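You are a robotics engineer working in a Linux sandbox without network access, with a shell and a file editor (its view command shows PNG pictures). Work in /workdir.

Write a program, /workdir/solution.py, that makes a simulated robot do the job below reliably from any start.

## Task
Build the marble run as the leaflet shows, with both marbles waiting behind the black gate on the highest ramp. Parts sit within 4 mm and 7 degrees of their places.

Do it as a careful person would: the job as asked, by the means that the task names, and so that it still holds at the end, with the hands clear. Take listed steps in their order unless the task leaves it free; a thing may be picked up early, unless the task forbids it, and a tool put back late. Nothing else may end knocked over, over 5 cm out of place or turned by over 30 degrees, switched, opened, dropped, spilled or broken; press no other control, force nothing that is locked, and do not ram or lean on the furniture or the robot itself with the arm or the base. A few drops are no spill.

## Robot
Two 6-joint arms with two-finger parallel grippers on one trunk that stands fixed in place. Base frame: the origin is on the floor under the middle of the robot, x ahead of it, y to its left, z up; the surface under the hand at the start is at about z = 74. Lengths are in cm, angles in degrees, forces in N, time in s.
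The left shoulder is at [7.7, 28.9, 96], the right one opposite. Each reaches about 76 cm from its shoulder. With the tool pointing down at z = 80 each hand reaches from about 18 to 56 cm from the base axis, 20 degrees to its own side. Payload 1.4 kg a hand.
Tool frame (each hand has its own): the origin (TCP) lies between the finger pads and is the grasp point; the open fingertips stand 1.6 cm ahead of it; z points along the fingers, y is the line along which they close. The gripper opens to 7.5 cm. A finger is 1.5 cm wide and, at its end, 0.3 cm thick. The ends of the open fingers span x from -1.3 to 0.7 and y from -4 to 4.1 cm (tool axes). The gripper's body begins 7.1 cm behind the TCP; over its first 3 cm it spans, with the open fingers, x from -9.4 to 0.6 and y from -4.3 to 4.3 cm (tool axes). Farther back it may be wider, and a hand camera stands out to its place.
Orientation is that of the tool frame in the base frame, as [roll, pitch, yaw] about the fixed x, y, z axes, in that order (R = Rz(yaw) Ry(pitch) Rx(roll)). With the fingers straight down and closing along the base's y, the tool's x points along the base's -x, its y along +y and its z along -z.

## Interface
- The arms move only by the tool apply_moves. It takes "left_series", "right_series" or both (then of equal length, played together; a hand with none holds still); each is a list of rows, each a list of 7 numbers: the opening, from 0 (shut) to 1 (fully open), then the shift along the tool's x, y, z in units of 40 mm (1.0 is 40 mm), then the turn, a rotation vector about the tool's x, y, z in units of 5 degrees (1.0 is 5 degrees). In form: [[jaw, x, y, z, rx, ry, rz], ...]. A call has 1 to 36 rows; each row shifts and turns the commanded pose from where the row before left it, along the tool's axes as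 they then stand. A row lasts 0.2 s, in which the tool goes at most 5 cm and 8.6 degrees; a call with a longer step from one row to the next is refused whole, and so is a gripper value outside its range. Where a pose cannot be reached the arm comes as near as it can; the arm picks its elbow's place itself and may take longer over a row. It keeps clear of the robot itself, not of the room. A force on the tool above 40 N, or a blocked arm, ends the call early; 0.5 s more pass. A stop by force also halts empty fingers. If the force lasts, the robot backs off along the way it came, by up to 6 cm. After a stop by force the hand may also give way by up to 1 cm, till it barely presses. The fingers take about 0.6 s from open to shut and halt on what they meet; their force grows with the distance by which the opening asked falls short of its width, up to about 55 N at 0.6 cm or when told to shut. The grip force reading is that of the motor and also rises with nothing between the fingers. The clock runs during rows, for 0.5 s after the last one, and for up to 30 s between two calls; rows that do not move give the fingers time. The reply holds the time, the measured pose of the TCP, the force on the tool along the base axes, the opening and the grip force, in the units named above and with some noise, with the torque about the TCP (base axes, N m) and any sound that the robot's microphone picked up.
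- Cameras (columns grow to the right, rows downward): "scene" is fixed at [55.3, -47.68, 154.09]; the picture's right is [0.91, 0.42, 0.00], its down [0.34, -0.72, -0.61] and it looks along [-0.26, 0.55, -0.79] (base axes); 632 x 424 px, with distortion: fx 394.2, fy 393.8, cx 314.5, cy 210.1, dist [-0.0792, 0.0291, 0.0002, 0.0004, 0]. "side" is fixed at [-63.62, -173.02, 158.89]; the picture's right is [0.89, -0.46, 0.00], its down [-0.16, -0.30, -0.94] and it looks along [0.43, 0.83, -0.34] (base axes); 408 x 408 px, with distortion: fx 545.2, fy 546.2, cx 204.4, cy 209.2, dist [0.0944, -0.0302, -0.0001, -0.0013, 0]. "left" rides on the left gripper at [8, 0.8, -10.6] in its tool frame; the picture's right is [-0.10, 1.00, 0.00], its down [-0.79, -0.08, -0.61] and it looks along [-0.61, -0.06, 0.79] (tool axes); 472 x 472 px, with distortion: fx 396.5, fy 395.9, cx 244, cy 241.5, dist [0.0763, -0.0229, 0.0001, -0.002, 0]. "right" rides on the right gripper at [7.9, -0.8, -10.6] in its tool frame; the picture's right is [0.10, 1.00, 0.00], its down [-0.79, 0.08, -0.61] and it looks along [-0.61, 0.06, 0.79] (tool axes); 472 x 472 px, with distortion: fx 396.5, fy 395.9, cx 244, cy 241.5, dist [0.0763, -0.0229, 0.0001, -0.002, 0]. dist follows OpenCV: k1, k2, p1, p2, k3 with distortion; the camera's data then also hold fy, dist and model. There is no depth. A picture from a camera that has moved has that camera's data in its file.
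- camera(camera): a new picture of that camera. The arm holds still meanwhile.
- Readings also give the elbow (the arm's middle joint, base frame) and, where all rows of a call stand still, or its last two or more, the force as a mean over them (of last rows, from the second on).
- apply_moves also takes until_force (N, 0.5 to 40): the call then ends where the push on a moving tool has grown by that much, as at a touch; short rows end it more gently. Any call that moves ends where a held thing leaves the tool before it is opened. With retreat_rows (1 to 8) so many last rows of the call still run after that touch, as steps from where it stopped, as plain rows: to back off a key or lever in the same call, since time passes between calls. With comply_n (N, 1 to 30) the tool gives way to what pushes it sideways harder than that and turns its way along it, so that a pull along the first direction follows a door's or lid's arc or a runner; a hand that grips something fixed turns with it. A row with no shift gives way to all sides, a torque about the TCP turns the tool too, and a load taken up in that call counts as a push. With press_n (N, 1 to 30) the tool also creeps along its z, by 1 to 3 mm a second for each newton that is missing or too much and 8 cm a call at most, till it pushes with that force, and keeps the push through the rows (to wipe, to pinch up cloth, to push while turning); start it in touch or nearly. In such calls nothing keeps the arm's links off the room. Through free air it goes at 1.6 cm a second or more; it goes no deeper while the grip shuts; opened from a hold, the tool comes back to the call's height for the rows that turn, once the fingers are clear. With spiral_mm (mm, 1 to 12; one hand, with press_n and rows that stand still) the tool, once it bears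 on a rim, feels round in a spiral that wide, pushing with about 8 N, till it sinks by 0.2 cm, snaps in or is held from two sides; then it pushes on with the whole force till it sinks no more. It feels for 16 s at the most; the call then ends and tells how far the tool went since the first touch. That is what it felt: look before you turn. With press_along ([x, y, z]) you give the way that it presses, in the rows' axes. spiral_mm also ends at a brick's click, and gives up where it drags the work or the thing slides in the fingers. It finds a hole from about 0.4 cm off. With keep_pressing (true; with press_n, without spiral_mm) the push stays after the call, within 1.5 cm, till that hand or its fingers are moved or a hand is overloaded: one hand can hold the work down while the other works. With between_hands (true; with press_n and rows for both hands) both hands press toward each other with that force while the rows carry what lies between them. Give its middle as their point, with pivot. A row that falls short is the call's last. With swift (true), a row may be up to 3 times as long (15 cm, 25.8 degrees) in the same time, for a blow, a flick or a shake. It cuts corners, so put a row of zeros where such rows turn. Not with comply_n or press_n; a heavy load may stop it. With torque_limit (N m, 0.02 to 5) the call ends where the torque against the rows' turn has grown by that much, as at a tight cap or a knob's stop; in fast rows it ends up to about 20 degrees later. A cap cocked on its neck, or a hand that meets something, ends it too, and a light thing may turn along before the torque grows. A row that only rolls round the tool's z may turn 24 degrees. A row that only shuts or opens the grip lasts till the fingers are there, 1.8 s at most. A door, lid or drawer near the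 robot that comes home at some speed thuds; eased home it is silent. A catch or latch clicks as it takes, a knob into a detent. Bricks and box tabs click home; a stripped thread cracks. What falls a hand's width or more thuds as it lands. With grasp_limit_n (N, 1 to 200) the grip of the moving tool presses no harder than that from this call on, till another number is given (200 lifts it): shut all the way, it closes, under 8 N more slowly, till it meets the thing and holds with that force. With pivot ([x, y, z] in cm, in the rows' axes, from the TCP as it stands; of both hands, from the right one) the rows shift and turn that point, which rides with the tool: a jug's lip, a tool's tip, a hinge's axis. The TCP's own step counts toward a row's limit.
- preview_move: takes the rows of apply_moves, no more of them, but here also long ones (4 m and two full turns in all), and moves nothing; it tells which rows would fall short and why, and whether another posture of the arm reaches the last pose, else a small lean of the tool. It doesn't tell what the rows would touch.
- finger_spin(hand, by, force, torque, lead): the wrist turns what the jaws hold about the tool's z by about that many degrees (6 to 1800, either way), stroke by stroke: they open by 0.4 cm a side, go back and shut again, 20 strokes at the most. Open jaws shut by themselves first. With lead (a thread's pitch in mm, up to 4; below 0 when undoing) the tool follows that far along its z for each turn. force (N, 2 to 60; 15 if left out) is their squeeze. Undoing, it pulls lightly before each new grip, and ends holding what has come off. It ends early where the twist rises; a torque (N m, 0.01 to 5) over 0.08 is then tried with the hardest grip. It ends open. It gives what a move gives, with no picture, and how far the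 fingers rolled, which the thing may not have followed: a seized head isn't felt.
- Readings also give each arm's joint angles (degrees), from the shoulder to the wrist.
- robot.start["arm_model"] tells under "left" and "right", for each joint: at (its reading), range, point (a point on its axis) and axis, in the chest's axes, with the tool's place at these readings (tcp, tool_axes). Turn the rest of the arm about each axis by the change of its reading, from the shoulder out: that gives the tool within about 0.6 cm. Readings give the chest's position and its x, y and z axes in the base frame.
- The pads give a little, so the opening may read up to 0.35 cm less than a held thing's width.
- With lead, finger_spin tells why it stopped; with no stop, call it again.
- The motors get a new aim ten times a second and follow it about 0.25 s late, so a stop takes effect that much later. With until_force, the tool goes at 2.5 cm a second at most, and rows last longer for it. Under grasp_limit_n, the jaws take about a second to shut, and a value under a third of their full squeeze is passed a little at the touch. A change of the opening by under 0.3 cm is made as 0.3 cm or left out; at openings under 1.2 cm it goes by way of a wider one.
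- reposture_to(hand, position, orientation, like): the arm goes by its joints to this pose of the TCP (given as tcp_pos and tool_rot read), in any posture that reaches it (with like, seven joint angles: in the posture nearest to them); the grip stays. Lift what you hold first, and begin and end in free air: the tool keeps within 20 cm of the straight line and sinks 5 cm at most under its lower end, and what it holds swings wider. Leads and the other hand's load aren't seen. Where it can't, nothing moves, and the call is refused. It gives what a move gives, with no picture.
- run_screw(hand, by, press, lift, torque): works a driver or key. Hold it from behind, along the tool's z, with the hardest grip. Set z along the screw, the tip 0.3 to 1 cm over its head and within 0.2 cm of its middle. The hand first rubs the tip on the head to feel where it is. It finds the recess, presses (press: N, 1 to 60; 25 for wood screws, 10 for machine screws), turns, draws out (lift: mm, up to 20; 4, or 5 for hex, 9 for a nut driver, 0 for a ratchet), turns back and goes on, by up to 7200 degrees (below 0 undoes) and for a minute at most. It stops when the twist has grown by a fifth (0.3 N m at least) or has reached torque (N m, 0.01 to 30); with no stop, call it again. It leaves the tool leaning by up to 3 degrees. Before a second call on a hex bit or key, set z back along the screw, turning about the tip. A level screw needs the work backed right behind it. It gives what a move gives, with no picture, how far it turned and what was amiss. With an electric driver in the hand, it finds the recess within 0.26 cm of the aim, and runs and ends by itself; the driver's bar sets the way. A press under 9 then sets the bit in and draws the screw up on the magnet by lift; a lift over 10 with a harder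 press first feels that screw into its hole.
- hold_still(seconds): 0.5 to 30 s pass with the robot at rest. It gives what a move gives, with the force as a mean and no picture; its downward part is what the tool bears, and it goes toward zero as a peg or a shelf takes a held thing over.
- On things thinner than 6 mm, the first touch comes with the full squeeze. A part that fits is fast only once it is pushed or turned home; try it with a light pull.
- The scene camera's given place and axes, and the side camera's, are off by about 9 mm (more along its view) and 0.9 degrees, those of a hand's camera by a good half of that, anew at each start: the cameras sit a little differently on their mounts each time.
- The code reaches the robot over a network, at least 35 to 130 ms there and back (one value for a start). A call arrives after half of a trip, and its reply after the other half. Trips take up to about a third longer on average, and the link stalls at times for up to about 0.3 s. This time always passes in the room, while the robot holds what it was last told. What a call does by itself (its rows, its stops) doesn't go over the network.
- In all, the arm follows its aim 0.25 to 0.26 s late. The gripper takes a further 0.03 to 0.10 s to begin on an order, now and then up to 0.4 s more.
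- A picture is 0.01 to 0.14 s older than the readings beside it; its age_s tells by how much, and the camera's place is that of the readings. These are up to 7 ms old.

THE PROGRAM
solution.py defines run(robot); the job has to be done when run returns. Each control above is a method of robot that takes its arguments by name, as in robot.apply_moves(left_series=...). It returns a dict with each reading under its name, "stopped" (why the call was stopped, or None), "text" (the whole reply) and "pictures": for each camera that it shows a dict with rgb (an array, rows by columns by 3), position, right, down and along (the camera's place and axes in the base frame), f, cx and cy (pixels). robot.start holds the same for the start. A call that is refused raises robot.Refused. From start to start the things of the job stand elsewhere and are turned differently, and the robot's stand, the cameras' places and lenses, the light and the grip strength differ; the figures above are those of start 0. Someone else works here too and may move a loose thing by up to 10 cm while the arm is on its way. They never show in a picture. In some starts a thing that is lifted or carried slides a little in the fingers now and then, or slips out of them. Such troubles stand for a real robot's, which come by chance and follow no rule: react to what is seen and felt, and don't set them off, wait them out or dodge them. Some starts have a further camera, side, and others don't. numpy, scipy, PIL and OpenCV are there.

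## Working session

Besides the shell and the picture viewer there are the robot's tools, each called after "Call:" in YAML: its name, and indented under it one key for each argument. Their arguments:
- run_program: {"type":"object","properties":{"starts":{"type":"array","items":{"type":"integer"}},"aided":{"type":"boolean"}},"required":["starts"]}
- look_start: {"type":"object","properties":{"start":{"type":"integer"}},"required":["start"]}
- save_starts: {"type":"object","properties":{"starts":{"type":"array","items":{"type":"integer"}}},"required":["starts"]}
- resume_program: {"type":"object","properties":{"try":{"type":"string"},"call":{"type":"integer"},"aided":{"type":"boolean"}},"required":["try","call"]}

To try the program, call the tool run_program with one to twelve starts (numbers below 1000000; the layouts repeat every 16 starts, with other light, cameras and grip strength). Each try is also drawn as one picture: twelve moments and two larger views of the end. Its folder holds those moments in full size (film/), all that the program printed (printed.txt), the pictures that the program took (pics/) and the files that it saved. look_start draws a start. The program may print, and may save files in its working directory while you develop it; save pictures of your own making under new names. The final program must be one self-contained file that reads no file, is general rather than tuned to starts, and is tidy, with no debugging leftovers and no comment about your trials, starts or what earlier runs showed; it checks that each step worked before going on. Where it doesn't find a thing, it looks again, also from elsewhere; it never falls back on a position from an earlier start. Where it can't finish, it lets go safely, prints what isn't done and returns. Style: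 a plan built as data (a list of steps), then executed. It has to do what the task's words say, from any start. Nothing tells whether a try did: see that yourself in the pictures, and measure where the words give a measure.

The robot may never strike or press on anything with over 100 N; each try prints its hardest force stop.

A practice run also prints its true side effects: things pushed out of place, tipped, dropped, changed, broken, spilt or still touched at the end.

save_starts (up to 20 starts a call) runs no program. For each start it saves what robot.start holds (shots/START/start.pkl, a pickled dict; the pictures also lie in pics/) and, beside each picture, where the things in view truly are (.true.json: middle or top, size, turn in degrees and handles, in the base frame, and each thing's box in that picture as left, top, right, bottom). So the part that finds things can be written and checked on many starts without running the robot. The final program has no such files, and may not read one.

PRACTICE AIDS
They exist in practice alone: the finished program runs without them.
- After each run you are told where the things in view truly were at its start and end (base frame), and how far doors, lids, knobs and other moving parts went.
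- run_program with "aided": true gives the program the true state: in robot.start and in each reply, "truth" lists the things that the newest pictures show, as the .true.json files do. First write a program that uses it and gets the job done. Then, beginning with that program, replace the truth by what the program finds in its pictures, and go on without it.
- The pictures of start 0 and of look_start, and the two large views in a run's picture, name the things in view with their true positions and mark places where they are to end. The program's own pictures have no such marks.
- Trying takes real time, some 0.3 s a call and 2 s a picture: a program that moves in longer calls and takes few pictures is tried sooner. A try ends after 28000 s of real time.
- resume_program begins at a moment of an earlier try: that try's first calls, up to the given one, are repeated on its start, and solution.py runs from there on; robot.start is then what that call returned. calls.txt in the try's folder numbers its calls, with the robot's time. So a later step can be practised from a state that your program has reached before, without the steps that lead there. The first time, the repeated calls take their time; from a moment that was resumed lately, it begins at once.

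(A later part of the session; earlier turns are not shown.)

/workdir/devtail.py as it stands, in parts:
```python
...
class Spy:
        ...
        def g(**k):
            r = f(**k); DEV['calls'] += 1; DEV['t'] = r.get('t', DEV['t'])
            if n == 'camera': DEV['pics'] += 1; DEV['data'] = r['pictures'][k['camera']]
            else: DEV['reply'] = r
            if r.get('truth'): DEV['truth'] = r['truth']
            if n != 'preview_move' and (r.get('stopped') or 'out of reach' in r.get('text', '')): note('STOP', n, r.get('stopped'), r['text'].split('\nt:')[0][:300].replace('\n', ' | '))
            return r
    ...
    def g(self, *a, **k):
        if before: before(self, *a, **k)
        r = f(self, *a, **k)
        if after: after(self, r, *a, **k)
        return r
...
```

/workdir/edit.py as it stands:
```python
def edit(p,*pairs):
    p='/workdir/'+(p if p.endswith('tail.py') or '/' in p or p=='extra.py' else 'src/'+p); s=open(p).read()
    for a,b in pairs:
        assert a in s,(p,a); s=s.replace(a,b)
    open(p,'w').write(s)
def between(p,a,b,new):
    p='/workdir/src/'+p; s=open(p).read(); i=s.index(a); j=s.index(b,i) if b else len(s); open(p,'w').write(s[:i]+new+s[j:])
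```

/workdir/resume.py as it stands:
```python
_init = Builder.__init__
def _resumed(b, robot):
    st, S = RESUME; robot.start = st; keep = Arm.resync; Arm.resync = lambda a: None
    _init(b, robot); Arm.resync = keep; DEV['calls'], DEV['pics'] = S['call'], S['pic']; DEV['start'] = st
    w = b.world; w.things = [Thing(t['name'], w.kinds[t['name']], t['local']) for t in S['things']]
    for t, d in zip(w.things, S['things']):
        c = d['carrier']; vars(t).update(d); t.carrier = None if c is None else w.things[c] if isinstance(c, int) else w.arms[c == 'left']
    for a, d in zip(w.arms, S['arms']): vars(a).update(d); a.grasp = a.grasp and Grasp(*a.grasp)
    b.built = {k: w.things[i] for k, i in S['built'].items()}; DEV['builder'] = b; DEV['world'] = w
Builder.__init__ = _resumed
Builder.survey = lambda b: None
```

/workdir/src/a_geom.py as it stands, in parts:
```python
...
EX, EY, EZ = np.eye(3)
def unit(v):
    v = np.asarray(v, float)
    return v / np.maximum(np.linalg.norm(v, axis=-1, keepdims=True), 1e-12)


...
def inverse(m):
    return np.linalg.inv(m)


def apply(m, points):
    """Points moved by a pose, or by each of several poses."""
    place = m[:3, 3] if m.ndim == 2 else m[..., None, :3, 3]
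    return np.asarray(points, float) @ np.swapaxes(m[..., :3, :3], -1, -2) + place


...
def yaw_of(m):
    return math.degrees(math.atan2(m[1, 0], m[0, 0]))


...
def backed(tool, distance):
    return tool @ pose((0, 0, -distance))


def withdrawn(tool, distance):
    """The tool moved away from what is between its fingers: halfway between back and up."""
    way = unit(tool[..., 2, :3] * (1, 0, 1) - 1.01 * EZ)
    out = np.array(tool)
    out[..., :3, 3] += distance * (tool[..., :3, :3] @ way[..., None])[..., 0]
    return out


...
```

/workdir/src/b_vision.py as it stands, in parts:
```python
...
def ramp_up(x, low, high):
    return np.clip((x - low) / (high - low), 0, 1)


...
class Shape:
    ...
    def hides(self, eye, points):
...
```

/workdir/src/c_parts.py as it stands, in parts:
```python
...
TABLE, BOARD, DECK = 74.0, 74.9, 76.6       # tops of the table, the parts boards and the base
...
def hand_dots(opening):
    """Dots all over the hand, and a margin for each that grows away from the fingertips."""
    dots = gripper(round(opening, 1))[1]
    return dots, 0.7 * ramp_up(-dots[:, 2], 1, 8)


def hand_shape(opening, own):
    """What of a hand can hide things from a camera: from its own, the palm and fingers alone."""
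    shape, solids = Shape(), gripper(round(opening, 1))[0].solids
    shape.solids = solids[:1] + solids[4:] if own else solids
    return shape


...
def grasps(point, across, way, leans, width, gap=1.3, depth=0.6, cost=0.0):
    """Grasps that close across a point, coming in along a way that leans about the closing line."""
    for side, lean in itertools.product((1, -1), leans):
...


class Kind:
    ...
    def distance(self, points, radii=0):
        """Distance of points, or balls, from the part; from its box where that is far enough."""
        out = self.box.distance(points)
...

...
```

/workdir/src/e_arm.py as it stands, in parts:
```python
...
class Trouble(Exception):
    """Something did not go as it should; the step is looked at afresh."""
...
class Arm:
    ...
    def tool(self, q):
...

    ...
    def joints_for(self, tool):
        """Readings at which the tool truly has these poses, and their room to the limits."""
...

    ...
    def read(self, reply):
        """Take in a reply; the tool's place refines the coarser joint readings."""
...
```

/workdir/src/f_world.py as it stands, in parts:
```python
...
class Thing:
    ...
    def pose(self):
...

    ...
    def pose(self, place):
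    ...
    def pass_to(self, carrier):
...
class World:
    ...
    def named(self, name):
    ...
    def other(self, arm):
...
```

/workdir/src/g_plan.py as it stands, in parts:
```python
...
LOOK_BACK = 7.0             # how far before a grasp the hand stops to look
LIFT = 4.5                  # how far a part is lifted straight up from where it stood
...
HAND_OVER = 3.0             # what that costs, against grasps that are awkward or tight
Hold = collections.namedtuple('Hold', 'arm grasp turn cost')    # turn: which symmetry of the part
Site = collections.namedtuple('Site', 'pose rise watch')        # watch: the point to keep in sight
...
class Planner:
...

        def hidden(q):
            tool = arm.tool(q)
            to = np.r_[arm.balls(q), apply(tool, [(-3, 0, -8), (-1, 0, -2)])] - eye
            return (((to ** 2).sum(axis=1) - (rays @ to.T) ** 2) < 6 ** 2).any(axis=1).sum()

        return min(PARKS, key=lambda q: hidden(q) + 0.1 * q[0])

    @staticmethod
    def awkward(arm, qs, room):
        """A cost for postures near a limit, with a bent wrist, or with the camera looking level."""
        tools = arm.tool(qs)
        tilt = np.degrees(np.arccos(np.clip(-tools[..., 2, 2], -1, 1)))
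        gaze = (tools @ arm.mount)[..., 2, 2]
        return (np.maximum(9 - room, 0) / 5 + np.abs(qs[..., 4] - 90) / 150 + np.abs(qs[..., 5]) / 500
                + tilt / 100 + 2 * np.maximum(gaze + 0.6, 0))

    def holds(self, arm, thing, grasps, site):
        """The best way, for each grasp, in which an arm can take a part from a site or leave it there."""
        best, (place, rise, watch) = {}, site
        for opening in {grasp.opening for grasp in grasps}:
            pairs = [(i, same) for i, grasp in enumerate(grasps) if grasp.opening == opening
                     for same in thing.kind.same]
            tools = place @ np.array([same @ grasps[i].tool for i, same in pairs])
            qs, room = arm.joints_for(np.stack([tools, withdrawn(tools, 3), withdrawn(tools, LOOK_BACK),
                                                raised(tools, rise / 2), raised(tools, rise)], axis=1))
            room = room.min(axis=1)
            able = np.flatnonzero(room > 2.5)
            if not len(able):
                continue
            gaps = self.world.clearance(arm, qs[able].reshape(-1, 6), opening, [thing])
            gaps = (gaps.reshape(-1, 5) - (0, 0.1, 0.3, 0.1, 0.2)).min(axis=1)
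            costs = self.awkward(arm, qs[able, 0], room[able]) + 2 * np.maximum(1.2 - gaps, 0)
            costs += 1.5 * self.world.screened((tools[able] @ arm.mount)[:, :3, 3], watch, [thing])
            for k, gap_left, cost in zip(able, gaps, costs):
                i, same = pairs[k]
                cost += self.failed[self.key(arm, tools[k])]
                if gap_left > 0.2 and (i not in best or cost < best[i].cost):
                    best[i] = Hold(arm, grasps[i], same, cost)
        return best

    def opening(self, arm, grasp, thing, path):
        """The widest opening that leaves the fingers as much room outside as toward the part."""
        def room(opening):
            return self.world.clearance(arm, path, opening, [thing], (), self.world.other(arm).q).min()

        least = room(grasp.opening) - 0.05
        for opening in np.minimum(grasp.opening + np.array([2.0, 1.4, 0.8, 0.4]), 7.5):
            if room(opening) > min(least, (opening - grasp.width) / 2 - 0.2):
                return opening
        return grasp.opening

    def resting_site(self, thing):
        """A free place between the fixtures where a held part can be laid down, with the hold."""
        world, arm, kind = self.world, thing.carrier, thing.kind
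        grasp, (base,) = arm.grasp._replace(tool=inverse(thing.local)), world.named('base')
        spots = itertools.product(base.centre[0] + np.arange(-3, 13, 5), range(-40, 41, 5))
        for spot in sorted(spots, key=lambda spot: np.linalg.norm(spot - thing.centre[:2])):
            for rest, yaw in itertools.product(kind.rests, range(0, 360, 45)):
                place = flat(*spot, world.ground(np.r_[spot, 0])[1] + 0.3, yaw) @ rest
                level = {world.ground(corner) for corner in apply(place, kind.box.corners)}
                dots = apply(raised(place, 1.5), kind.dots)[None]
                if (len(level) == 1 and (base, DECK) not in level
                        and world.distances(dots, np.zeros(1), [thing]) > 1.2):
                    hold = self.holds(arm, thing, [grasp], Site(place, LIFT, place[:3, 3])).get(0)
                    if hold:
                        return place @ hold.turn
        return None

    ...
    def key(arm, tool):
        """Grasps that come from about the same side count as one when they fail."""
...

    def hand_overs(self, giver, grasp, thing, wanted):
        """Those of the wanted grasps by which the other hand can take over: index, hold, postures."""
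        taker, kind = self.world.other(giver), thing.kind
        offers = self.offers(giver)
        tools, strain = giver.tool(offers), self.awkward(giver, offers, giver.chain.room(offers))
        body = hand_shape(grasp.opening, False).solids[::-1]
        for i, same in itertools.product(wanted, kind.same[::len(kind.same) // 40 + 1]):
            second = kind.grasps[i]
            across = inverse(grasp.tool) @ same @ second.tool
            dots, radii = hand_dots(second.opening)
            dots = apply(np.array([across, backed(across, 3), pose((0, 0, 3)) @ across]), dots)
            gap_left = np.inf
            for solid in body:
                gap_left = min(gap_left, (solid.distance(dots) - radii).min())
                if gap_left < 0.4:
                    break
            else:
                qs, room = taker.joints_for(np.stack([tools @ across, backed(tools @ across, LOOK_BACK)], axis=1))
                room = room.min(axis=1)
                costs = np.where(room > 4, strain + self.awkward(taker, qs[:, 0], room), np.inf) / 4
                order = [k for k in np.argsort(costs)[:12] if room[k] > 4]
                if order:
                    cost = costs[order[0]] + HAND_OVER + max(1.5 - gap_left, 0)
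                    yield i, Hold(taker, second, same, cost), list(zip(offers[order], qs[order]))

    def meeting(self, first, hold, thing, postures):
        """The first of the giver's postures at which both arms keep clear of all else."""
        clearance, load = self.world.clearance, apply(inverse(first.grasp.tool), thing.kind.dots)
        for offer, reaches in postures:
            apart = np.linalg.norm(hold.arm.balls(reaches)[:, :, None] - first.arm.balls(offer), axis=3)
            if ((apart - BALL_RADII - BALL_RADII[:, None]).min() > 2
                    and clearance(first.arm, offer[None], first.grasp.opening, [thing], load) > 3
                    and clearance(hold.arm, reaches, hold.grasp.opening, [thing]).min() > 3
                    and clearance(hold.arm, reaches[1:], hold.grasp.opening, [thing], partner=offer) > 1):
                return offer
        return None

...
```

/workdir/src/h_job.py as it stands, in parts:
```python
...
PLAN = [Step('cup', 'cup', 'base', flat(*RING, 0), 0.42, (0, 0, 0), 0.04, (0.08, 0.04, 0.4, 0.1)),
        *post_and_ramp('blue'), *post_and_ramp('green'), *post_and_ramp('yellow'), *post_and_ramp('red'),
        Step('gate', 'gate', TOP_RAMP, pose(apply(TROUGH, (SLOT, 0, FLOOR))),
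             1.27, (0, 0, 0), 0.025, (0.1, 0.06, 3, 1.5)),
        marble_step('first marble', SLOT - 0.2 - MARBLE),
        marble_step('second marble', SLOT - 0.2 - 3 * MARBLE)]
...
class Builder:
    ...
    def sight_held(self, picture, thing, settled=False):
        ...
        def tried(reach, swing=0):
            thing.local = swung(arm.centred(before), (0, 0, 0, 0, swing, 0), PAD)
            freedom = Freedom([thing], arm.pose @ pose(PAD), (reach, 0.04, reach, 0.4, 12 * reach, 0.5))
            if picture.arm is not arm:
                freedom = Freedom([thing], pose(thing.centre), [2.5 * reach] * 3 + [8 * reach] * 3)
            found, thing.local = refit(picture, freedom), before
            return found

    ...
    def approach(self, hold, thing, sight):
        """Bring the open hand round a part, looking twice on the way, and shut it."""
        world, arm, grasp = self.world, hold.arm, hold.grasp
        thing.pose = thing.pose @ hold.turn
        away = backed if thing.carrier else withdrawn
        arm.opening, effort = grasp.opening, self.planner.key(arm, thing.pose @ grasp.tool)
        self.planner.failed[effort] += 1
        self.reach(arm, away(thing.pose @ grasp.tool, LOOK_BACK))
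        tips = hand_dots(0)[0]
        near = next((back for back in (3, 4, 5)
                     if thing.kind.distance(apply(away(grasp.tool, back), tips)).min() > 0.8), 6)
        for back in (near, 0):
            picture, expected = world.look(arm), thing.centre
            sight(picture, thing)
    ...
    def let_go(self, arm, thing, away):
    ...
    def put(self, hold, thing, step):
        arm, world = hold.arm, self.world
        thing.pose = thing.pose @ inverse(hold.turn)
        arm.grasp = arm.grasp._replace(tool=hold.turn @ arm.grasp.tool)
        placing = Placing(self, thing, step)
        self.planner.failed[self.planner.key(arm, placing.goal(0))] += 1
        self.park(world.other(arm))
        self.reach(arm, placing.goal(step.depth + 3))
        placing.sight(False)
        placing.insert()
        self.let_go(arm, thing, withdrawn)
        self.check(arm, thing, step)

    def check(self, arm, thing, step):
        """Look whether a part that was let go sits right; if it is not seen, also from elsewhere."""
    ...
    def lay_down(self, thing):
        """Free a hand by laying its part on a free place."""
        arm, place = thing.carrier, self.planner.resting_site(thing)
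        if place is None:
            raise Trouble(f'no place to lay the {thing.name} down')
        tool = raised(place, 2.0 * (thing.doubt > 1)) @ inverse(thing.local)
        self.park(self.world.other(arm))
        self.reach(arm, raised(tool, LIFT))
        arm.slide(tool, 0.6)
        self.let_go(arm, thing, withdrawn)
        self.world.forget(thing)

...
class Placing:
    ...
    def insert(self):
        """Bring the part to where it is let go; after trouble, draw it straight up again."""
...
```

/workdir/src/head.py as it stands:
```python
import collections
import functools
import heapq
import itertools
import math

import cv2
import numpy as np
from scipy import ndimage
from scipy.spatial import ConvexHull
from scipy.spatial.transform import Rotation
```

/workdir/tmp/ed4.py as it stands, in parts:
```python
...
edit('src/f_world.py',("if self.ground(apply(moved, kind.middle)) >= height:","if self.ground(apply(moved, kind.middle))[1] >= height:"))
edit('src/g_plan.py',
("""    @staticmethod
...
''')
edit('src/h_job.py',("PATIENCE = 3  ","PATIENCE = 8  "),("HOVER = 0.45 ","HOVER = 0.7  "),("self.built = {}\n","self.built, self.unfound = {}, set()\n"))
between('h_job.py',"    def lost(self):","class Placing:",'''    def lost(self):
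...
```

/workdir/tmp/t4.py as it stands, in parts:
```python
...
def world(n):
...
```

```bash
cd /workdir && cat devtail.py extra.py build.py lg replay.py; cat tmp/t4.py
```

```text
# ======================= dev wrapper (not in the final program)
import pickle, time, traceback
np.set_printoptions(precision=2, suppress=True, linewidth=200)
DEV = dict(fits=[], calls=0, pics=0, truth=[], log=[], t=0)
def note(*a):
    DEV['log'].append(f"[{DEV['calls']}c {DEV['pics']}p {time.process_time():.0f}s] " + ' '.join(str(x) for x in a))
class Spy:
    def __init__(s, robot): s._r = robot; s.start = robot.start; s.Refused = robot.Refused
    def __getattr__(s, n):
        f = getattr(s._r, n)
        def g(**k):
            r = f(**k); DEV['calls'] += 1; DEV['t'] = r.get('t', DEV['t'])
            if n == 'camera': DEV['pics'] += 1; DEV['data'] = r['pictures'][k['camera']]
            else: DEV['reply'] = r
            if r.get('truth'): DEV['truth'] = r['truth']
            if n != 'preview_move' and (r.get('stopped') or 'out of reach' in r.get('text', '')): note('STOP', n, r.get('stopped'), r['text'].split('\nt:')[0][:300].replace('\n', ' | '))
            return r
        return g
def spy(cls, name, after=None, before=None):
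    f = getattr(cls, name)
    def g(self, *a, **k):
        if before: before(self, *a, **k)
        r = f(self, *a, **k)
        if after: after(self, r, *a, **k)
        return r
    setattr(cls, name, g)
def _look(w, p, arm=None):
    p.n = DEV['pics']; DEV['world'] = w
    d = dict(DEV['data']); d['rgb'] = cv2.imencode('.png', np.asarray(d['rgb']), [cv2.IMWRITE_PNG_COMPRESSION, 1])[1]
    DEV.setdefault('shots', {})[p.n] = dict(data=d, arm=arm and arm.name, eye=p.eye, truth=DEV['truth'], call=DEV['calls'], fits=[], state=snapshot(DEV['builder']),
        arms=[dict(name=a.name, q=a.q, width=a.width, pose=a.pose, mount=a.mount, errors=a.errors) for a in w.arms],
        things=[(t.name, t.pose, t.carrier and t.carrier.name, t.doubt) for t in w.things])
spy(World, 'look', _look)
def _refit(w, fit, p, *fr, **k):
    if hasattr(p, 'n'):
        DEV['shots'][p.n]['fits'].append(dict(names=[t.name for t in fit.poses], starts=[t.pose for t in fit.poses], poses=list(fit.poses.values()), known=[t in w.things for t in fit.poses],
            match=fit.match, count=fit.count, share=fit.share, x=fit.x, sd=np.sqrt(np.diag(fit.cover)), spread=fit.spread,
            px=np.concatenate([o.pixels for o in fit.outlines]).astype(np.float32), hits=np.concatenate(getattr(fit, 'hits', [[]])).astype(np.float16)))
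spy(World, 'refit', _refit)
spy(Arm, 'calibrate', lambda a, r, s, b, d: note('calib', a.name, len(s), a.misfit, r[:2, 3], *( [a.errors] if len(s) >= 5 else [])))
spy(Builder, 'calibrate', lambda b, r, a: note('mount', b.last_fit.x, b.last_fit.match, b.last_fit.count))
spy(Arm, 'resync', None, lambda a: note('resync', a.name))
spy(World, 'forget', None, lambda w, t: note('forget', t.name, t.centre))
def snapshot(b):
    w = b.world; T = w.things
    ref = lambda c: None if c is None else c.name if c in w.arms else T.index(c)
    return dict(call=DEV['calls'], pic=DEV['pics'], built={k: T.index(t) for k, t in b.built.items() if t in T},
        things=[dict({k: v for k, v in vars(t).items() if k != 'kind'}, carrier=ref(t.carrier)) for t in T],
        arms=[{k: (tuple(v) if k == 'grasp' and v else np.copy(v) if isinstance(v, np.ndarray) else v) for k, v in vars(a).items() if k not in ('robot', 'chain')} for a in w.arms])
def _snap(b, *a):
    DEV['builder'] = b; DEV.setdefault('states', []).append(snapshot(b))
spy(Builder, 'work', None, _snap)
spy(Builder, 'survey', None, _snap)
exec(EXTRA)
_run = run
def run(robot):
    try:
        _run(Spy(robot))
    except Exception:
        note(traceback.format_exc()); print(traceback.format_exc()[-700:])
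    w = DEV.get('world'); _snap(DEV['builder']); DEV.setdefault('start', dict(robot.start))
    if w: DEV['end'] = [(t.name, t.pose, t.carrier and t.carrier.name, t.doubt) for t in w.things]
    note('end, robot time', DEV['t']); print(DEV['log'][-1])
    open('log.txt', 'w').write('\n'.join(DEV['log']) + '\n')
    pickle.dump({k: DEV.get(k) for k in ('shots', 'end', 'truth', 'states', 'start', 'sends', 'exp')}, open('dev.pkl', 'wb'))
def F(arm): return np.array(DEV['reply'][arm.name + '_wrist_force'])
def tr(name, near):
    T = [t for t in DEV['truth'] if name.split()[-1] in t['name'].split() and name.split()[0] in t['name'] and 'board' not in t['name'] and (name != 'marble' or 'glass' in t['name'])]
    return min(T, key=lambda t: np.linalg.norm(near - t['centre']), default=None)
def rel(thing):
    b = tr('base', thing.centre); t = tr(thing.name, thing.centre)
    if not b or not t: return ''
    B = flat(*b['centre'][:2], DECK, b['yaw']); mine = apply(inverse(DEV['world'].named('base')[0].pose), thing.centre); true = apply(inverse(B), t['centre'])
    DEV['base'] = b
    return f"TRUE {true} yaw {wrap(t['yaw'] - b['yaw']):.0f} tilt {t['tilt']} err {mine - true} base {b['centre'][:2]}{b['yaw']:.0f}"
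def lastfit(p, k=-1): f = DEV['shots'][p]['fits'][k]; return '%.2f/%d' % (f['match'], f['count'])
spy(Builder, 'work', None, lambda b, s: note('WORK', s.label))
spy(Planner, 'route', lambda p, r, t, *a: note('route', t.name, t.centre, r and [f"{v} {h.arm.name} {h.cost:.1f} {h.grasp.tool[:3, 3].round(1)} {h.grasp.tool[:3, 2].round(1)}" for v, h, o in r]))
spy(Builder, 'checked', lambda b, r, s, f, off: note('  CHECK', s.label, '%.2f/%d' % (f.match, f.count), off, rel(list(f.poses)[0])))
def _keep(tag): return lambda b, f, *a: DEV.__setitem__(tag, f)
spy(Builder, 'sight_build', _keep('fb')); 
spy(Builder, 'checked', lambda b, r, s, f, off: note('  . parts', *['%s %.2f/%d' % (t.name[:3], h.mean(), len(h)) for t, h in zip(DEV['fb'].poses, DEV['fb'].hits) if len(h)]))
spy(Builder, 'sight_held', _keep('fh'))
def _sh(b, f, p, t, *a):
    if not DEV.get('placing'): note('  held by', p.arm.name, '%.2f/%d' % (f.match, f.count), f.x)
spy(Builder, 'sight_held', _sh)
def _ps(s, r, *a):
    DEV['placing'] = False; h, b = DEV['fh'], DEV['fb']
    note('  . see h %.2f' % s.height, 'miss', s.arm.miss(s.goal(s.step.depth), s.foot, True)[0][[0, 1, 3, 4, 5]], 'held %.2f/%d' % (h.match, h.count), h.x[[0, 2, 4]], 'build %.2f/%d' % (b.match, b.count), b.x[:3])
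spy(Placing, 'sight', _ps, lambda s, *a: DEV.__setitem__('placing', True))
spy(Placing, 'line_up', lambda s, r, *a: note('  lined up h %.2f' % s.height, s.arm.miss(s.goal(s.step.depth), s.foot, True)[0][[0, 1, 3, 4, 5]], 'bias', s.bias, rel(s.thing)))
spy(Placing, 'press', lambda s, r, h: note('  pressed to %.2f: h %.2f' % (h, s.height), 'F', F(s.arm), 'slid', DEV['fh'].x[[0, 2, 4]], rel(s.thing)))
spy(Builder, 'sight_loose', lambda b, f, p, t: note('  loose', t.name, t.centre, lastfit(p.n), DEV['shots'][p.n]['fits'][-1]['x']))
spy(World, 'register', lambda w, f, p, t: note('  . board', '%.2f/%d' % (f.match, f.count), f.x))
spy(Arm, 'grip', lambda a, r, o, *f: note('  grip', a.name, o, a.width))
spy(Arm, 'follow', lambda a, r, p, *x, **k: np.abs(a.q - p[-1]).max() > 0.6 and note('  . follow', a.name, a.q - p[-1]))
def _p0(a, s): DEV['q0'] = a.q; DEV['k0'] = np.where(s > 0, *a.stiction[::-1])
spy(Arm, 'pulse', lambda a, r, s: note('  . pulse', s, '->', a.q - DEV['q0'], 'K', DEV['k0'][s != 0]), _p0)
def _s0(a, aims, **k): DEV['s0'] = (a.name, a.q, a.aim, np.array(aims))
spy(Arm, 'send', lambda a, r, aims, **k: DEV.setdefault('sends', []).append((*DEV['s0'], a.q, F(a), DEV['calls'])), _s0)
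_ti = Trouble.__init__
def _trouble(s, *a): _ti(s, *a); note('TROUBLE', *a)
Trouble.__init__ = _trouble
"""build.py [final] | [resume RUN K(work index)|pN(picture)] [exp FILE]"""
import sys,glob,pickle,base64,zlib
import numpy as np
parts=['src/head.py']+sorted(glob.glob('src/[a-z]_*.py')); A=sys.argv
s='\n\n'.join(open(p).read().rstrip('\n')+'\n' for p in parts)
if 'final' not in A:
    extra=open('extra.py').read()
    if 'resume' in A:
        run,k=A[A.index('resume')+1:][:2]; run=sorted(glob.glob(f'runs/{run}*'))[0]; D=pickle.load(open(run+'/dev.pkl','rb'))
        S=D['shots'][int(k[1:])]['state'] if k[0]=='p' else next(x for x in D['states'][::-1] if x['call']==int(k))
        st=dict(D['start']); st['pictures']={n:dict(p,rgb=np.zeros((8,8,3),np.uint8)) for n,p in st['pictures'].items()}; st.pop('truth',None)
        extra+='\nimport base64, zlib\nRESUME = pickle.loads(zlib.decompress(base64.b64decode(%r)))\n'%base64.b64encode(zlib.compress(pickle.dumps((st,S))))+open('resume.py').read()
        print('resume',run[5:],'call',S['call'])
    if 'exp' in A: extra+='\n'+open(A[A.index('exp')+1]).read()
    s+=open('devtail.py').read().replace('exec(EXTRA)',extra)
open('solution.py','w').write(s); compile(s,'solution.py','exec'); print(len(s.splitlines()),'lines')
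#!/bin/bash
# lg RUN [from-pattern] [-v]
f=$(ls -d /workdir/runs/$1*)/log.txt
sed -n "/${2:-WORK}/,\$p" $f | grep -v "^  \|Traceback" | { if [ "$3" = -v ]; then cat; else grep -v "\]   \. "; fi; } | sed 's/np.float64//g; s/  */ /g; s/\[ /[/g; s/ \]/]/g; s/\([ [-]\)0\./\1./g; s/ [0-9]*s\]/]/' | cut -c1-240
from dev import *
load('a_geom','b_vision','c_parts','d_chain','e_arm','f_world','g_plan','h_job')
class Fake:
    class Refused(Exception): pass
    def __init__(s,start): s.start=start
    def reposture_to(s,**k): raise s.Refused
def dump(run): return pickle.load(open(sorted(glob.glob(f'/workdir/runs/{run}*'))[0]+'/dev.pkl','rb'))
def restore(b,S):
    w=b.world; w.things=[Thing(t['name'],w.kinds[t['name']],t['local']) for t in S['things']]
    for t,d in zip(w.things,S['things']):
        c=d['carrier']; vars(t).update(d); t.carrier=None if c is None else w.things[c] if isinstance(c,int) else w.arms[c=='left']
    for a,d in zip(w.arms,S['arms']): vars(a).update(d); a.grasp=a.grasp and Grasp(*a.grasp)
    b.built={k:w.things[i] for k,i in S['built'].items()}
def state(run,k=-1,pic=None):
    """builder at k-th work() (or at picture pic, with that picture)"""
    D=dump(run) if isinstance(run,str) else run; b=Builder(Fake(D['start']))
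    if pic is None: restore(b,D['states'][k]); return b
    S=D['shots'][pic]; restore(b,S['state']); d=dict(S['data']); d['rgb']=cv2.imdecode(d['rgb'],1)
    b.world.robot.camera=lambda camera: {'pictures':{camera:d}}
    return b,b.world.look(S['arm'] and b.world.arms[S['arm']=='left'])
def nearest(w,arm,q,opening,load=(),skip=()):
    """what is closest, for one posture"""
    balls,(dots,radii)=arm.balls(q[None]),hand_dots(opening); dots=apply(arm.tool(q[None]),np.r_[dots,np.reshape(load,(-1,3))]); radii=np.r_[radii,np.zeros(len(load))]; out=[]
    for t in w.things:
        if t.carrier is not arm and t not in skip:
            o=[x for x in w.things if x is not t]; out+=[(round(w.distances(dots,radii,o)[0],1),t.name+' hand'),(round(w.distances(balls,BALL_RADII,o)[0],1),t.name+' arm')]
    out.append((round(float((dots[0,:,2]-radii).min()-TABLE),1),'table'))
    out.append((round(min((s.distance(np.r_[dots[0],balls[0]])-np.r_[radii,BALL_RADII]-.5).min() for s in STAND),1),'stand'))
    return [(float(a),b) for a,b in sorted(out)[:3]], round(float(w.clearance(arm,q[None],opening,skip,load,w.other(arm).q)[0]),1)
import sys; sys.path.insert(0,'/workdir')
from dev import *
load('a_geom','b_vision','c_parts','d_chain','e_arm','f_world','g_plan','h_job')
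class Fake:
    class Refused(Exception): pass
    def __init__(s,n): s.start=start(n)
    def reposture_to(s,**k): return s.start
NAMES={'marble run base':'base','marble run leaflet':'leaflet','catch cup':'cup','wooden ramp':'ramp','start gate':'gate','glass marble':'marble'}
def world(n):
    b=Builder(Fake(n)); w=b.world; T=truth(n)
    for m in range(n+16,100,16):
        if os.path.exists(f'/workdir/shots/{m}'): T+=[t for t in truth(m) if not any(t['centre']==u['centre'] for u in T)]
    for t in T:
        name=NAMES.get(t['name'],t['name']); k=w.kinds[name]
        rest=min(k.rests,key=lambda r:abs(tilt_of(r)-t['tilt'])) if name in PARTS else np.eye(4)
        P=flat(0,0,0,t['yaw'])@rest; P[:3,3]+=np.array(t['centre'])-apply(P,k.middle); th=Thing(name,k,P); th.doubt=0.3; w.things.append(th)
    for a in w.arms: a.q=b.parks[a]; a.calibrated=True
    b.built['base']=w.named('base')[0]
    return b
if __name__=='__main__':
  for n in map(int,sys.argv[1:]):
    b=world(n); w=b.world; print('\nstart',n,b.lost(),end=': ')
    for step in PLAN:
        t0=time.time(); things=[t for t in w.named(step.part) if t not in b.built.values()]
        if not things: print('none',step.label,end=''); break
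        for thing in sorted(things,key=lambda t:-abs(t.centre[1])):
            seat=b.seat(step); acts=b.planner.route(thing,Site(seat, step.depth + 3, apply(seat, step.foot) + (step.depth + 0.3) * EZ))
            if acts: break
        print(step.part[:3],'FAIL' if not acts else '>'.join(f"{h.arm.name[0].upper()}{h.cost:.1f}" for v,h,_ in acts)+f"g{acts[-1][1].grasp.cost:.1f}",f'{time.time()-t0:.0f}s',end=' | ',flush=True)
        thing.pose=b.built[step.on].pose@step.seat; thing.pass_to(b.built['base']); b.built[step.label]=thing
```

View /workdir/start0/pics/000_scene.png

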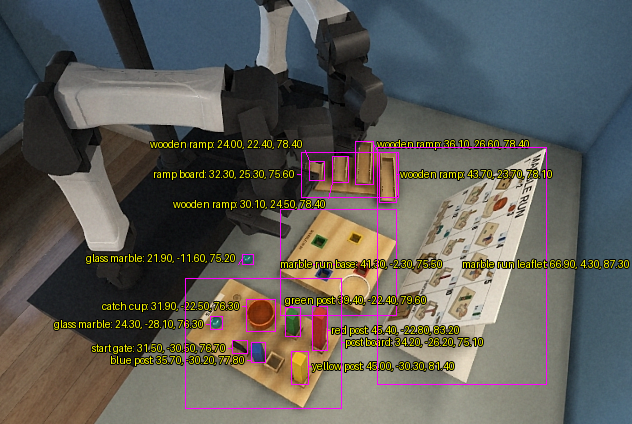

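```bash
cd /workdir && cat > tmp/g5.py <<'E'
import sys; sys.path.insert(0,'/workdir/tmp'); sys.path.insert(0,'/workdir')
from t4 import *
for n in map(int,sys.argv[1:]):
    b=world(n); w=b.world
    for step in PLAN:
        things=[t for t in w.named(step.part) if t not in b.built.values()]
        if not things: continue
        thing=things[0]
        if step.label=='gate':
            seat=b.seat(step); site=Site(seat, step.depth + 3, apply(seat, step.foot) + (step.depth + 0.3) * EZ)
            print('layout',n,'gate',thing.centre,'yaw %.0f'%yaw_of(thing.pose),'seat',seat[:3,3],'yaw %.0f'%yaw_of(seat))
            G=thing.kind.grasps
            def d(i): g=G[i]; return f"w{g.width:.1f}z{g.tool[2,3]:.0f}:{np.degrees(np.arctan2(g.tool[0,2]+g.tool[1,2],-g.tool[2,2])):.0f}{'+' if g.tool[:2,1].sum()>0 else '-'}"
            for arm in w.arms:
                T=b.planner.holds(arm,thing,G,Site(thing.pose,LIFT,thing.centre)); P=b.planner.holds(arm,thing,G,site)
                print(' ',arm.name,'take',len(T),' '.join(f'{d(i)}={h.cost:.1f}' for i,h in sorted(T.items(),key=lambda x:x[1].cost)[:60] if G[i].tool[:2,1].sum()>0))
                print(' ',arm.name,'put ',len(P),' '.join(f'{d(i)}={h.cost:.1f}' for i,h in sorted(P.items(),key=lambda x:x[1].cost)[:60] if G[i].tool[:2,1].sum()>0))
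            break
        thing.pose=b.built[step.on].pose@step.seat; thing.pass_to(b.built['base']); b.built[step.label]=thing
E
python3 tmp/g5.py 0 3 9
```

```text
layout 0 gate [ 31.5 -30.5  76.7] yaw -93 seat [47.41 -0.88 91.64] yaw 86
  right take 30 w0.4z4:0+=0.1 w2.4z4:0+=0.2 w2.4z4:-10+=0.3 w0.4z4:10+=0.3 w2.4z4:10+=0.3 w0.4z4:-10+=0.4 w2.4z4:-20+=0.5 w0.4z4:20+=0.5 w2.4z4:-30+=0.6 w2.4z4:20+=0.7 w2.4z4:-40+=0.7 w0.4z4:-20+=0.8 w2.4z4:-50+=0.9 w0.4z4:30+=0.9 w2.4z4:30+=1.1
  right put  16 w0.4z3:-40+=1.8 w0.4z3:-30+=2.1 w0.4z3:-50+=2.3 w0.4z3:-60+=2.6 w3.1z2:30+=3.8 w3.1z1:50+=5.4 w0.4z3:-70+=5.7 w2.4z3:70+=6.1
  left take 0 
  left put  24 w2.4z4:-30+=1.5 w2.4z4:-40+=1.6 w0.4z3:-40+=1.7 w2.4z4:-50+=1.9 w0.4z3:-30+=2.2 w0.4z3:-50+=2.2 w0.4z3:-60+=2.5 w3.1z2:-30+=3.1 w2.4z3:70+=3.5 w3.1z1:50+=3.8 w0.4z3:-70+=5.6 w3.1z1:70+=6.4
layout 3 gate [ 46.5 -29.9  76.7] yaw -89 seat [49.67  6.36 91.64] yaw -114
  right take 32 w0.4z4:0+=0.8 w0.4z4:-10+=0.9 w0.4z4:-20+=1.1 w0.4z3:-30+=1.5 w0.4z4:10+=1.6 w0.4z3:-40+=2.0 w2.4z4:-20+=2.2 w2.4z4:-30+=2.3 w0.4z3:-50+=2.4 w2.4z4:-40+=2.5 w2.4z4:0+=2.6 w2.4z4:-50+=2.6 w2.4z4:-10+=2.8 w2.4z4:10+=2.8 w2.4z4:20+=3.1 w2.4z4:30+=3.6
  right put  6 w2.4z3:70+=3.3 w3.1z1:50+=3.6 w3.1z1:70+=6.1
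  left take 0 
  left put  10 w0.4z3:-30+=1.4 w0.4z3:-40+=1.5 w0.4z3:-50+=2.0 w0.4z3:-60+=2.3 w0.4z3:-70+=3.8
layout 9 gate [ 30.4 -29.6  76.7] yaw -100 seat [38.44 10.16 91.64] yaw 142
  right take 30 w0.4z4:0+=0.1 w2.4z4:0+=0.1 w2.4z4:-10+=0.3 w2.4z4:10+=0.3 w0.4z4:10+=0.3 w2.4z4:-20+=0.4 w0.4z4:-10+=0.5 w0.4z4:20+=0.5 w2.4z4:-30+=0.6 w0.4z4:30+=0.6 w2.4z4:20+=0.6 w2.4z4:-40+=0.8 w2.4z4:-50+=0.9 w2.4z4:30+=1.1 w0.4z4:-20+=1.7
  right put  10 w0.4z3:-30+=1.4 w0.4z3:-40+=1.5 w0.4z3:-50+=2.0 w0.4z3:-60+=2.3 w0.4z3:-70+=5.0
  left take 0 
  left put  16 w2.4z4:20+=0.6 w2.4z4:10+=0.9 w2.4z4:30+=1.1 w3.1z2:10+=1.9 w3.1z2:30+=2.6 w2.4z3:70+=3.1 w3.1z1:50+=3.5 w3.1z1:70+=5.9
```

```bash
cd /workdir && cat edit.py && cat > tmp/ed5.py <<'E'
import sys; sys.path.insert(0,'/workdir')
from edit import *
edit('src/g_plan.py',
("Hold = collections.namedtuple('Hold', 'arm grasp turn cost')    # turn: which symmetry of the part",
 "# turn: which symmetry of the part is meant; away: the way by which the open hand comes and goes.\nHold = collections.namedtuple('Hold', 'arm grasp turn cost away', defaults=[backed])"),
("        for opening in {grasp.opening for grasp in grasps}:\n            pairs = [(i, same) for i, grasp in enumerate(grasps) if grasp.opening == opening\n                     for same in thing.kind.same]\n",
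 "        for away, opening in itertools.product((withdrawn, raised), {grasp.opening for grasp in grasps}):\n            pairs = [(i, same) for i, grasp in enumerate(grasps) for same in thing.kind.same\n                     if grasp.opening == opening and i not in best]\n            if not pairs:\n                continue\n"),
("np.stack([tools, withdrawn(tools, 3), withdrawn(tools, LOOK_BACK),","np.stack([tools, away(tools, 3), away(tools, LOOK_BACK),"),
("            able = np.flatnonzero(room > 2.5)\n","            able = np.flatnonzero((room > 2.5) & ((tools[:, 2, 2] < -0.7) | (away is withdrawn)))\n"),
("best[i] = Hold(arm, grasps[i], same, cost)","best[i] = Hold(arm, grasps[i], same, cost, away)"),
("                        return place @ hold.turn\n        return None","                        return place @ hold.turn, hold.away\n        raise Trouble(f'no place to lay the {thing.name} down')"),
)
between('src/g_plan.py','    def hand_overs(','    def meeting(','''    @staticmethod
    def backdrop(arm, tools):
        """A cost for tool poses whose camera sees what is held against anything but the table."""
        eyes = (tools @ arm.mount)[:, :3, 3]
        rays = unit(tools[:, :3, 3] - eyes)
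        spots = eyes + rays * (eyes[:, 2:] - TABLE) / np.maximum(-rays[:, 2:], 0.05)
        return ramp_up(np.abs(spots[:, :2] - (47, 0)) - (17, 32), 0, 12).max(axis=1)

    def hand_overs(self, giver, grasp, thing, wanted):
        """Those of the wanted grasps by which the other hand can take over: index, hold, postures."""
        taker, kind = self.world.other(giver), thing.kind
        offers, dark = self.offers(giver), 4 if thing.name == 'gate' else 0.5
        tools, body = giver.tool(offers), hand_shape(grasp.opening, False)
        strain = self.awkward(giver, offers, giver.chain.room(offers)) + dark * self.backdrop(giver, tools)
        for i, same in itertools.product(wanted, kind.same[::len(kind.same) // 40 + 1]):
            second = kind.grasps[i]
            across = inverse(grasp.tool) @ same @ second.tool
            dots, radii = hand_dots(second.opening)
            dots = apply(np.array([across, backed(across, 3), pose((0, 0, 3)) @ across]), dots)
            gap_left = np.inf
            for solid in body.solids[::-1]:
                gap_left = min(gap_left, (solid.distance(dots) - radii).min())
                if gap_left < 0.4:
                    break
            else:
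                takes = tools @ across
                qs, room = taker.joints_for(np.stack([takes, backed(takes, LOOK_BACK)], axis=1))
                room = room.min(axis=1)
                costs = strain + self.awkward(taker, qs[:, 0], room) + 2 * dark * self.backdrop(taker, takes)
                order = [k for k in np.argsort(costs + 99 * (room < 7))[:12] if room[k] > 7]
                costs[order] += [4 * self.failed[self.key(taker, takes[k])] for k in order]
                order.sort(key=lambda k: costs[k])
                if order:
                    eye = (backed(across, 4) @ taker.mount)[:3, 3]
                    beyond = eye + 2 * (apply(inverse(grasp.tool), kind.dots) - eye)
                    cost = (costs[order[0]] / 4 + HAND_OVER + max(1.5 - gap_left, 0)
                            + dark * body.hides(eye, beyond).mean())
                    yield i, Hold(taker, second, same, cost), list(zip(offers[order], qs[order]))

''')
edit('src/h_job.py',
("        world, arm, grasp = self.world, hold.arm, hold.grasp\n        thing.pose = thing.pose @ hold.turn\n        away = backed if thing.carrier else withdrawn\n",
 "        world, arm, grasp, away = self.world, hold.arm, hold.grasp, hold.away\n        thing.pose = thing.pose @ hold.turn\n"),
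("        self.let_go(arm, thing, withdrawn)\n        self.check(","        self.let_go(arm, thing, hold.away)\n        self.check("),
("        arm, place = thing.carrier, self.planner.resting_site(thing)\n        if place is None:\n            raise Trouble(f'no place to lay the {thing.name} down')\n","        arm, (place, away) = thing.carrier, self.planner.resting_site(thing)\n"),
("        self.let_go(arm, thing, withdrawn)\n        self.world.forget","        self.let_go(arm, thing, away)\n        self.world.forget"),
("[2.5 * reach] * 3 + [8 * reach] * 3)","[2.5 * reach] * 3 + [1 + 2 * reach] * 3)"),
)
E
python3 tmp/ed5.py && sed -i 's/print(step.part\[:3\],.*/print(step.part[:3],"FAIL" if not acts else ">".join(f"{h.arm.name[0].upper()}{h.cost:.1f}" for v,h,_ in acts)+f"g{acts[-1][1].grasp.cost:.1f}w{acts[-1][1].grasp.width:.1f}",f"{time.time()-t0:.0f}s",end=" | ",flush=True)/' tmp/t4.py && (python3 tmp/t4.py 0 1 2 3 4 5 6 7 > tmp/o1 & python3 tmp/t4.py 8 9 10 11 12 13 14 15 > tmp/o2; wait; cat tmp/o1 tmp/o2 | sed 's/w[235]\.[0-9] / /g; s/ [0-2]s |/ |/g')
```

```text
def edit(p,*pairs):
    p='/workdir/'+(p if p.endswith('tail.py') or '/' in p or p=='extra.py' else 'src/'+p); s=open(p).read()
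    for a,b in pairs:
        assert a in s,(p,a); s=s.replace(a,b)
    open(p,'w').write(s)
def between(p,a,b,new):
    p='/workdir/src/'+p; s=open(p).read(); i=s.index(a); j=s.index(b,i) if b else len(s); open(p,'w').write(s[:i]+new+s[j:])Traceback (most recent call last):
  File "/workdir/tmp/ed5.py", line 13, in <module>
    between('src/g_plan.py','    def hand_overs(','    def meeting(','''    @staticmethod
    ~~~~~~~^^^^^^^^^^^^^^^^^^^^^^^^^^^^^^^^^^^^^^^^^^^^^^^^^^^^^^^^^^^^^^^^^^^^^^^^^^^^^^
        def backdrop(arm, tools):
        ^^^^^^^^^^^^^^^^^^^^^^^^^
    ...<36 lines>...
    
    
    ''')
    ^^^^
  File "/workdir/edit.py", line 7, in between
    p='/workdir/src/'+p; s=open(p).read(); i=s.index(a); j=s.index(b,i) if b else len(s); open(p,'w').write(s[:i]+new+s[j:])
                           ~~~~^^^
FileNotFoundError: [Errno 2] No such file or directory: '/workdir/src/src/g_plan.py'
```

```bash
cd /workdir && sed -i "s#p='/workdir/src/'+p; s=open(p)#p='/workdir/src/'+p.replace('src/',''); s=open(p)#" edit.py && python3 - <<'E'
s=open('/workdir/tmp/ed5.py').read()
i=s.index("edit('src/g_plan.py'"); j=s.index("between(")
exec(s[:i]+s[j:])
E
sed -i 's/print(step.part\[:3\],.*/print(step.part[:3],"FAIL" if not acts else ">".join(f"{h.arm.name[0].upper()}{h.cost:.1f}" for v,h,_ in acts)+f"g{acts[-1][1].grasp.cost:.1f}w{acts[-1][1].grasp.width:.1f}",f"{time.time()-t0:.0f}s",end=" | ",flush=True)/' tmp/t4.py && (python3 tmp/t4.py 0 1 2 3 4 5 6 7 > tmp/o1 & python3 tmp/t4.py 8 9 10 11 12 13 14 15 > tmp/o2; wait; cat tmp/o1 tmp/o2 | sed 's/w\(2\.[05]\|3\.8\|5\.9\) / /g; s/ [0-2]s |/ |/g; s/\b0\././g')
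```

```text
start 0 []: cup R1.0>R1.0g0.0 | blu R1.0>R0.1g0.0 | ram L0.6>L0.2g1.3 | gre R1.6>R1.0g0.2 | ram L0.3>L0.2g0.1 | yel R0.3>R0.5g0.1 | ram L1.2>R3.4>R0.5g0.6 | red R0.4>R0.5g0.1 | ram L0.1>R4.4>R1.5g1.6 | gat R2.3>R2.1g1.0w0.4 | mar R1.0>R2.1g0.0 | mar R1.4>R2.8g0.0 | 
start 1 ['marble']: cup R1.1>R1.5g0.0 | blu R1.5>R0.8g0.2 | ram L0.4>L0.1g0.1 | gre R1.6>R0.8g0.2 | ram L0.6>R4.4>R1.7g1.5 | yel R0.2>R0.1g0.0 | ram L0.7>L0.1g0.1 | red R0.4>R1.9g0.1 | ram L0.2>L1.2g0.0 | gat R0.6>R0.6g0.1w2.4 | mar R0.9>R2.6g0.0 | mar L2.2>L1.6g0.0 | 
start 2 []: cup R1.3>R1.4g0.1 | blu R1.4>R0.8g0.3 | ram L0.4>L0.2g0.0 | gre R1.6>R0.8g0.2 | ram L0.4>L0.1g0.1 | yel R0.7>R0.9g0.2 | ram L0.5>R4.0>R2.8g1.7 | red R0.4>R0.4g0.1 | ram L0.7>L0.4g0.1 | gat R0.8>R1.1g0.9w0.4 | mar R0.9>R1.8g0.0 | mar R1.4>R1.9g0.0 | 
start 3 ['marble', 'gate', 'ramp']: cup R2.7>R2.8g0.3 | blu R1.2>L4.6>L1.1g0.2 | ram L2.4>L0.8g0.2 | gre R1.7>R2.3g0.3 | ram L0.6>R3.9>R2.4g1.6 | yel R0.7>R1.5g0.2 | ram L2.0>L0.8g0.2 | red R1.2>R2.3g0.3 | ram R3.0>R1.8g0.8 | gat R2.2>L5.3>R5.3>R3.3g0.5w2.4 14s | mar L3.8>L1.9g0.0 | mar L3.1>L2.1g0.0 | 
start 4 []: cup R1.4>R1.4g0.1 | blu R1.6>R0.8g0.2 | ram L1.1>R3.5>R0.4g1.3 | gre R1.5>R0.8g0.2 | ram L1.3>L0.2g0.5 | yel R0.1>R0.6g0.1 | ram L1.0>L0.9g0.1 | red R0.3>R0.4g0.1 | ram L0.2>R3.9>L3.8>L1.4g0.3 | gat R1.4>R1.5g1.0w0.4 | mar R0.9>R2.0g0.0 | mar R0.9>R2.6g0.0 | 
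start 5 []: cup R1.0>R1.1g0.0 | blu R2.6>R2.2g0.2 | ram L0.2>L0.0g0.0 | gre R1.8>R0.8g0.2 | ram L0.3>L0.2g0.0 | yel R0.0>R0.0g0.0 | ram L0.3>L0.2g0.1 | red R0.2>R1.6g0.1 | ram L0.3>L0.4g0.1 | gat R0.6>R0.5g0.1w2.4 | mar R1.0>R2.2g0.0 | mar L1.4>L1.5g0.0 | 
start 6 []: cup R1.5>R0.9g0.0 | blu R1.6>R0.8g0.2 | ram L0.6>L0.4g0.1 | gre R1.5>R1.1g0.2 | ram L0.2>L0.2g0.0 | yel R0.4>R0.3g0.1 | ram L0.7>L1.1g0.6 | red R0.3>R0.8g0.1 | ram L0.8>R5.0>R2.2g1.6 | gat R0.6>R0.8g0.1w2.4 | mar R1.4>R2.2g0.0 | mar R1.5>R2.2g0.0 | 
start 7 []: cup R1.4>R1.4g0.1 | blu R1.8>R1.0g0.2 | ram L0.8>L0.9g0.2 | gre R1.5>R0.9g0.2 | ram L2.0>L0.7g0.1 | yel R0.1>R0.0g0.0 | ram L0.8>L0.8g0.1 | red R0.1>R0.6g0.1 | ram L1.6>L0.4g0.1 | gat R0.5>R0.8g0.2w2.4 | mar R1.3>R2.1g0.0 | mar R1.0>R2.7g0.0 | 
start 8 []: cup R1.3>R1.4g0.1 | blu R0.1>R0.2g0.0 | ram L0.2>L0.1g0.0 | gre R1.6>R1.0g0.2 | ram L0.6>L0.1g0.1 | yel R0.8>R0.9g0.2 | ram L1.7>L0.9g1.4 | red R0.6>R0.5g0.1 | ram L0.6>L0.4g0.1 | gat R0.5>R1.7g0.1w2.4 | mar R0.9>R1.9g0.0 | mar R1.4>R1.9g0.0 | 
start 9 []: cup R1.3>R1.5g0.1 | blu R2.5>R0.8g0.2 | ram L0.2>L0.2g0.0 | gre R1.7>R0.8g0.2 | ram L0.2>L0.0g0.0 | yel R0.1>R0.5g0.1 | ram L0.4>L0.2g0.0 | red R0.9>R0.8g0.2 | ram L0.3>L0.3g0.1 | gat R0.3>L5.1>R5.0>R1.4g1.0w0.4 13s | mar R1.0>R2.0g0.0 | mar R1.3>R2.6g0.0 | 
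start 10 []: cup R1.4>R0.9g0.0 | blu R0.1>R0.0g0.0 | ram L0.3>L0.1g0.0 | gre R1.5>R0.9g0.2 | ram L0.4>L0.1g0.1 | yel R0.1>R0.1g0.0 | ram L0.4>R3.9>R2.4g1.6 | red R0.1>R0.2g0.1 | ram L0.6>L0.6g0.5 | gat R0.4>R0.7g0.1w2.4 | mar R1.4>R1.3g0.0 | mar R1.5>R1.5g0.0 | 
start 11 []: cup R1.3>R1.4g0.1 | blu R1.7>R0.2g0.1 | ram L1.9>L0.5g0.1 | gre R1.2>R0.9g0.3 | ram L0.6>L0.3g0.1 | yel R0.4>R0.5g0.1 | ram L1.9>L1.1g0.5 | red R0.3>R0.5g0.1 | ram L0.3>R4.0>R3.8g1.7 | gat R1.1>R1.6g0.2w2.4 | mar R0.9>R2.1g0.0 | mar R1.4>R2.2g0.0 | 
start 12 ['blue post', 'ramp']: cup R1.4>R0.9g0.0 | blu R2.5>R1.0g0.2 | ram L2.3>L0.0g0.0 | gre R1.5>R1.0g0.2 | ram L1.7>L1.1g0.1 | yel R0.1>R0.2g0.1 | ram L0.3>R4.0>L3.7>L0.9g0.2 3s | red R0.1>R0.3g0.1 | ram L2.0>L1.9g0.7 | gat R0.6>R0.9g0.1w2.4 | mar R1.0>R1.6g0.0 | mar FAIL | 
start 13 []: cup R1.0>R0.9g0.0 | blu R1.6>R0.9g0.2 | ram L0.6>L0.5g0.1 | gre R1.5>R1.0g0.2 | ram L0.2>L0.5g0.0 | yel R0.4>R0.5g0.1 | ram L0.4>L0.2g0.1 | red R0.3>R0.5g0.1 | ram L0.6>R3.5>R1.4g1.7 | gat R1.4>R1.6g1.0w0.4 | mar R0.9>R2.1g0.0 | mar R1.4>R2.3g0.0 | 
start 14 ['blue post', 'green post']: cup L2.0>L2.1g0.2 | blu R2.8>R0.8g0.2 | ram L1.3>R3.8>R1.7g0.8 | gre R2.7>R0.8g0.2 | ram L0.5>L0.1g0.1 | yel R0.8>R2.7g0.2 | ram L0.2>L0.4g0.0 | red R1.8>R1.7g0.3 | ram L0.6>L0.8g0.1 | gat R2.4>R2.0g1.1w0.4 | mar R1.4>R3.0g0.0 | mar L1.5>L2.5g0.0 | 
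start 15 []: cup R1.3>R1.4g0.1 | blu R1.5>R0.8g0.2 | ram L0.6>L1.4g1.3 | gre R1.5>R0.9g0.2 | ram L0.7>L0.5g0.1 | yel R0.8>R1.2g0.2 | ram L1.2>R3.4>R0.9g0.7 | red R0.8>R0.8g0.2 | ram L0.1>R4.0>L4.0>L2.1g0.3 | gat R1.8>R1.7g1.1w0.4 | mar R0.9>R2.4g0.0 | mar R1.4>R3.0g0.0 | 
```

```bash
cd /workdir && python3 build.py resume 018 408
```

```text
resume 018_start0 call 408
2456 lines
```

Call:
resume_program:
  try: "018_start0"
  call: 408
  aided: true

```text
start 0: the program ran to its end; ended at 1047 s after 96 calls; force stops 0; side effects: none; picture: runs/022_start0/film.png
truly, at the start (base frame, cm): marble run base middle [41.3, -2.3, 75.5], turned -94.0 degrees; catch cup middle [31.9, -22.5, 76.3], turned -93.0 degrees; red post middle [45.4, -22.8, 83.2], turned -93.0 degrees; wooden ramp middle [24.0, 22.4, 78.4], turned -71.0 degrees; yellow post middle [45.0, -30.3, 81.4], turned -93.0 degrees; wooden ramp middle [30.1, 24.5, 78.4], turned -71.0 degrees; green post middle [39.4, -22.4, 79.6], turned -93.0 degrees; wooden ramp middle [36.1, 26.6, 78.4], turned -71.0 degrees; blue post middle [35.7, -30.2, 77.8], turned 119.0 degrees; wooden ramp middle [43.7, 23.7, 78.1], turned -68.0 degrees; start gate middle [31.5, -30.5, 76.7], turned -93.0 degrees; glass marble middle [21.9, -11.6, 75.2], turned 93.0 degrees; glass marble middle [24.3, -28.1, 76.3], turned -93.0 degrees; ramp board middle [32.3, 25.3, 75.6], turned -71.0 degrees; post board middle [34.2, -26.2, 75.1], turned -93.0 degrees; marble run leaflet middle [66.9, 4.3, 87.3], turned -95.0 degrees
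truly, at the end (base frame, cm): marble run base middle [41.3, -2.3, 75.5], turned -94.0 degrees; catch cup middle [47.4, -8.8, 78.0], turned 113.0 degrees; red post middle [47.2, -3.7, 82.9], turned -93.0 degrees; wooden ramp middle [47.2, -4.4, 92.5], turned 87.0 degrees; yellow post middle [42.7, 3.6, 81.1], turned -3.0 degrees; wooden ramp middle [35.4, -0.3, 85.2], turned -94.0 degrees; green post middle [35.4, -0.9, 79.3], turned -4.0 degrees; wooden ramp middle [39.3, -8.2, 81.6], turned -4.0 degrees; blue post middle [39.9, -8.2, 77.5], turned 86.0 degrees; wooden ramp middle [43.3, 3.6, 88.8], turned 177.0 degrees; start gate middle [38.3, 33.6, 75.1], turned -167.0 degrees; glass marble middle [21.9, -11.6, 75.2], turned 93.0 degrees; glass marble middle [24.3, -28.1, 76.3], turned -93.0 degrees
gate: the right arm was stopped: out of reach
gate: the right arm was stopped: out of reach
gate: the right arm was stopped: out of reach
gate: the right arm was stopped: out of reach
gate: the right arm was stopped: out of reach
gate: the right arm was stopped: out of reach
gate: the right arm was stopped: out of reach
gate: the gate is not seen in the hand
gate: the gate is not seen in the hand
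Giving up: the gate is not seen in the hand
Not done: gate, first marble, second marble
[504c 167p 34s] end, robot time 1046.8
```

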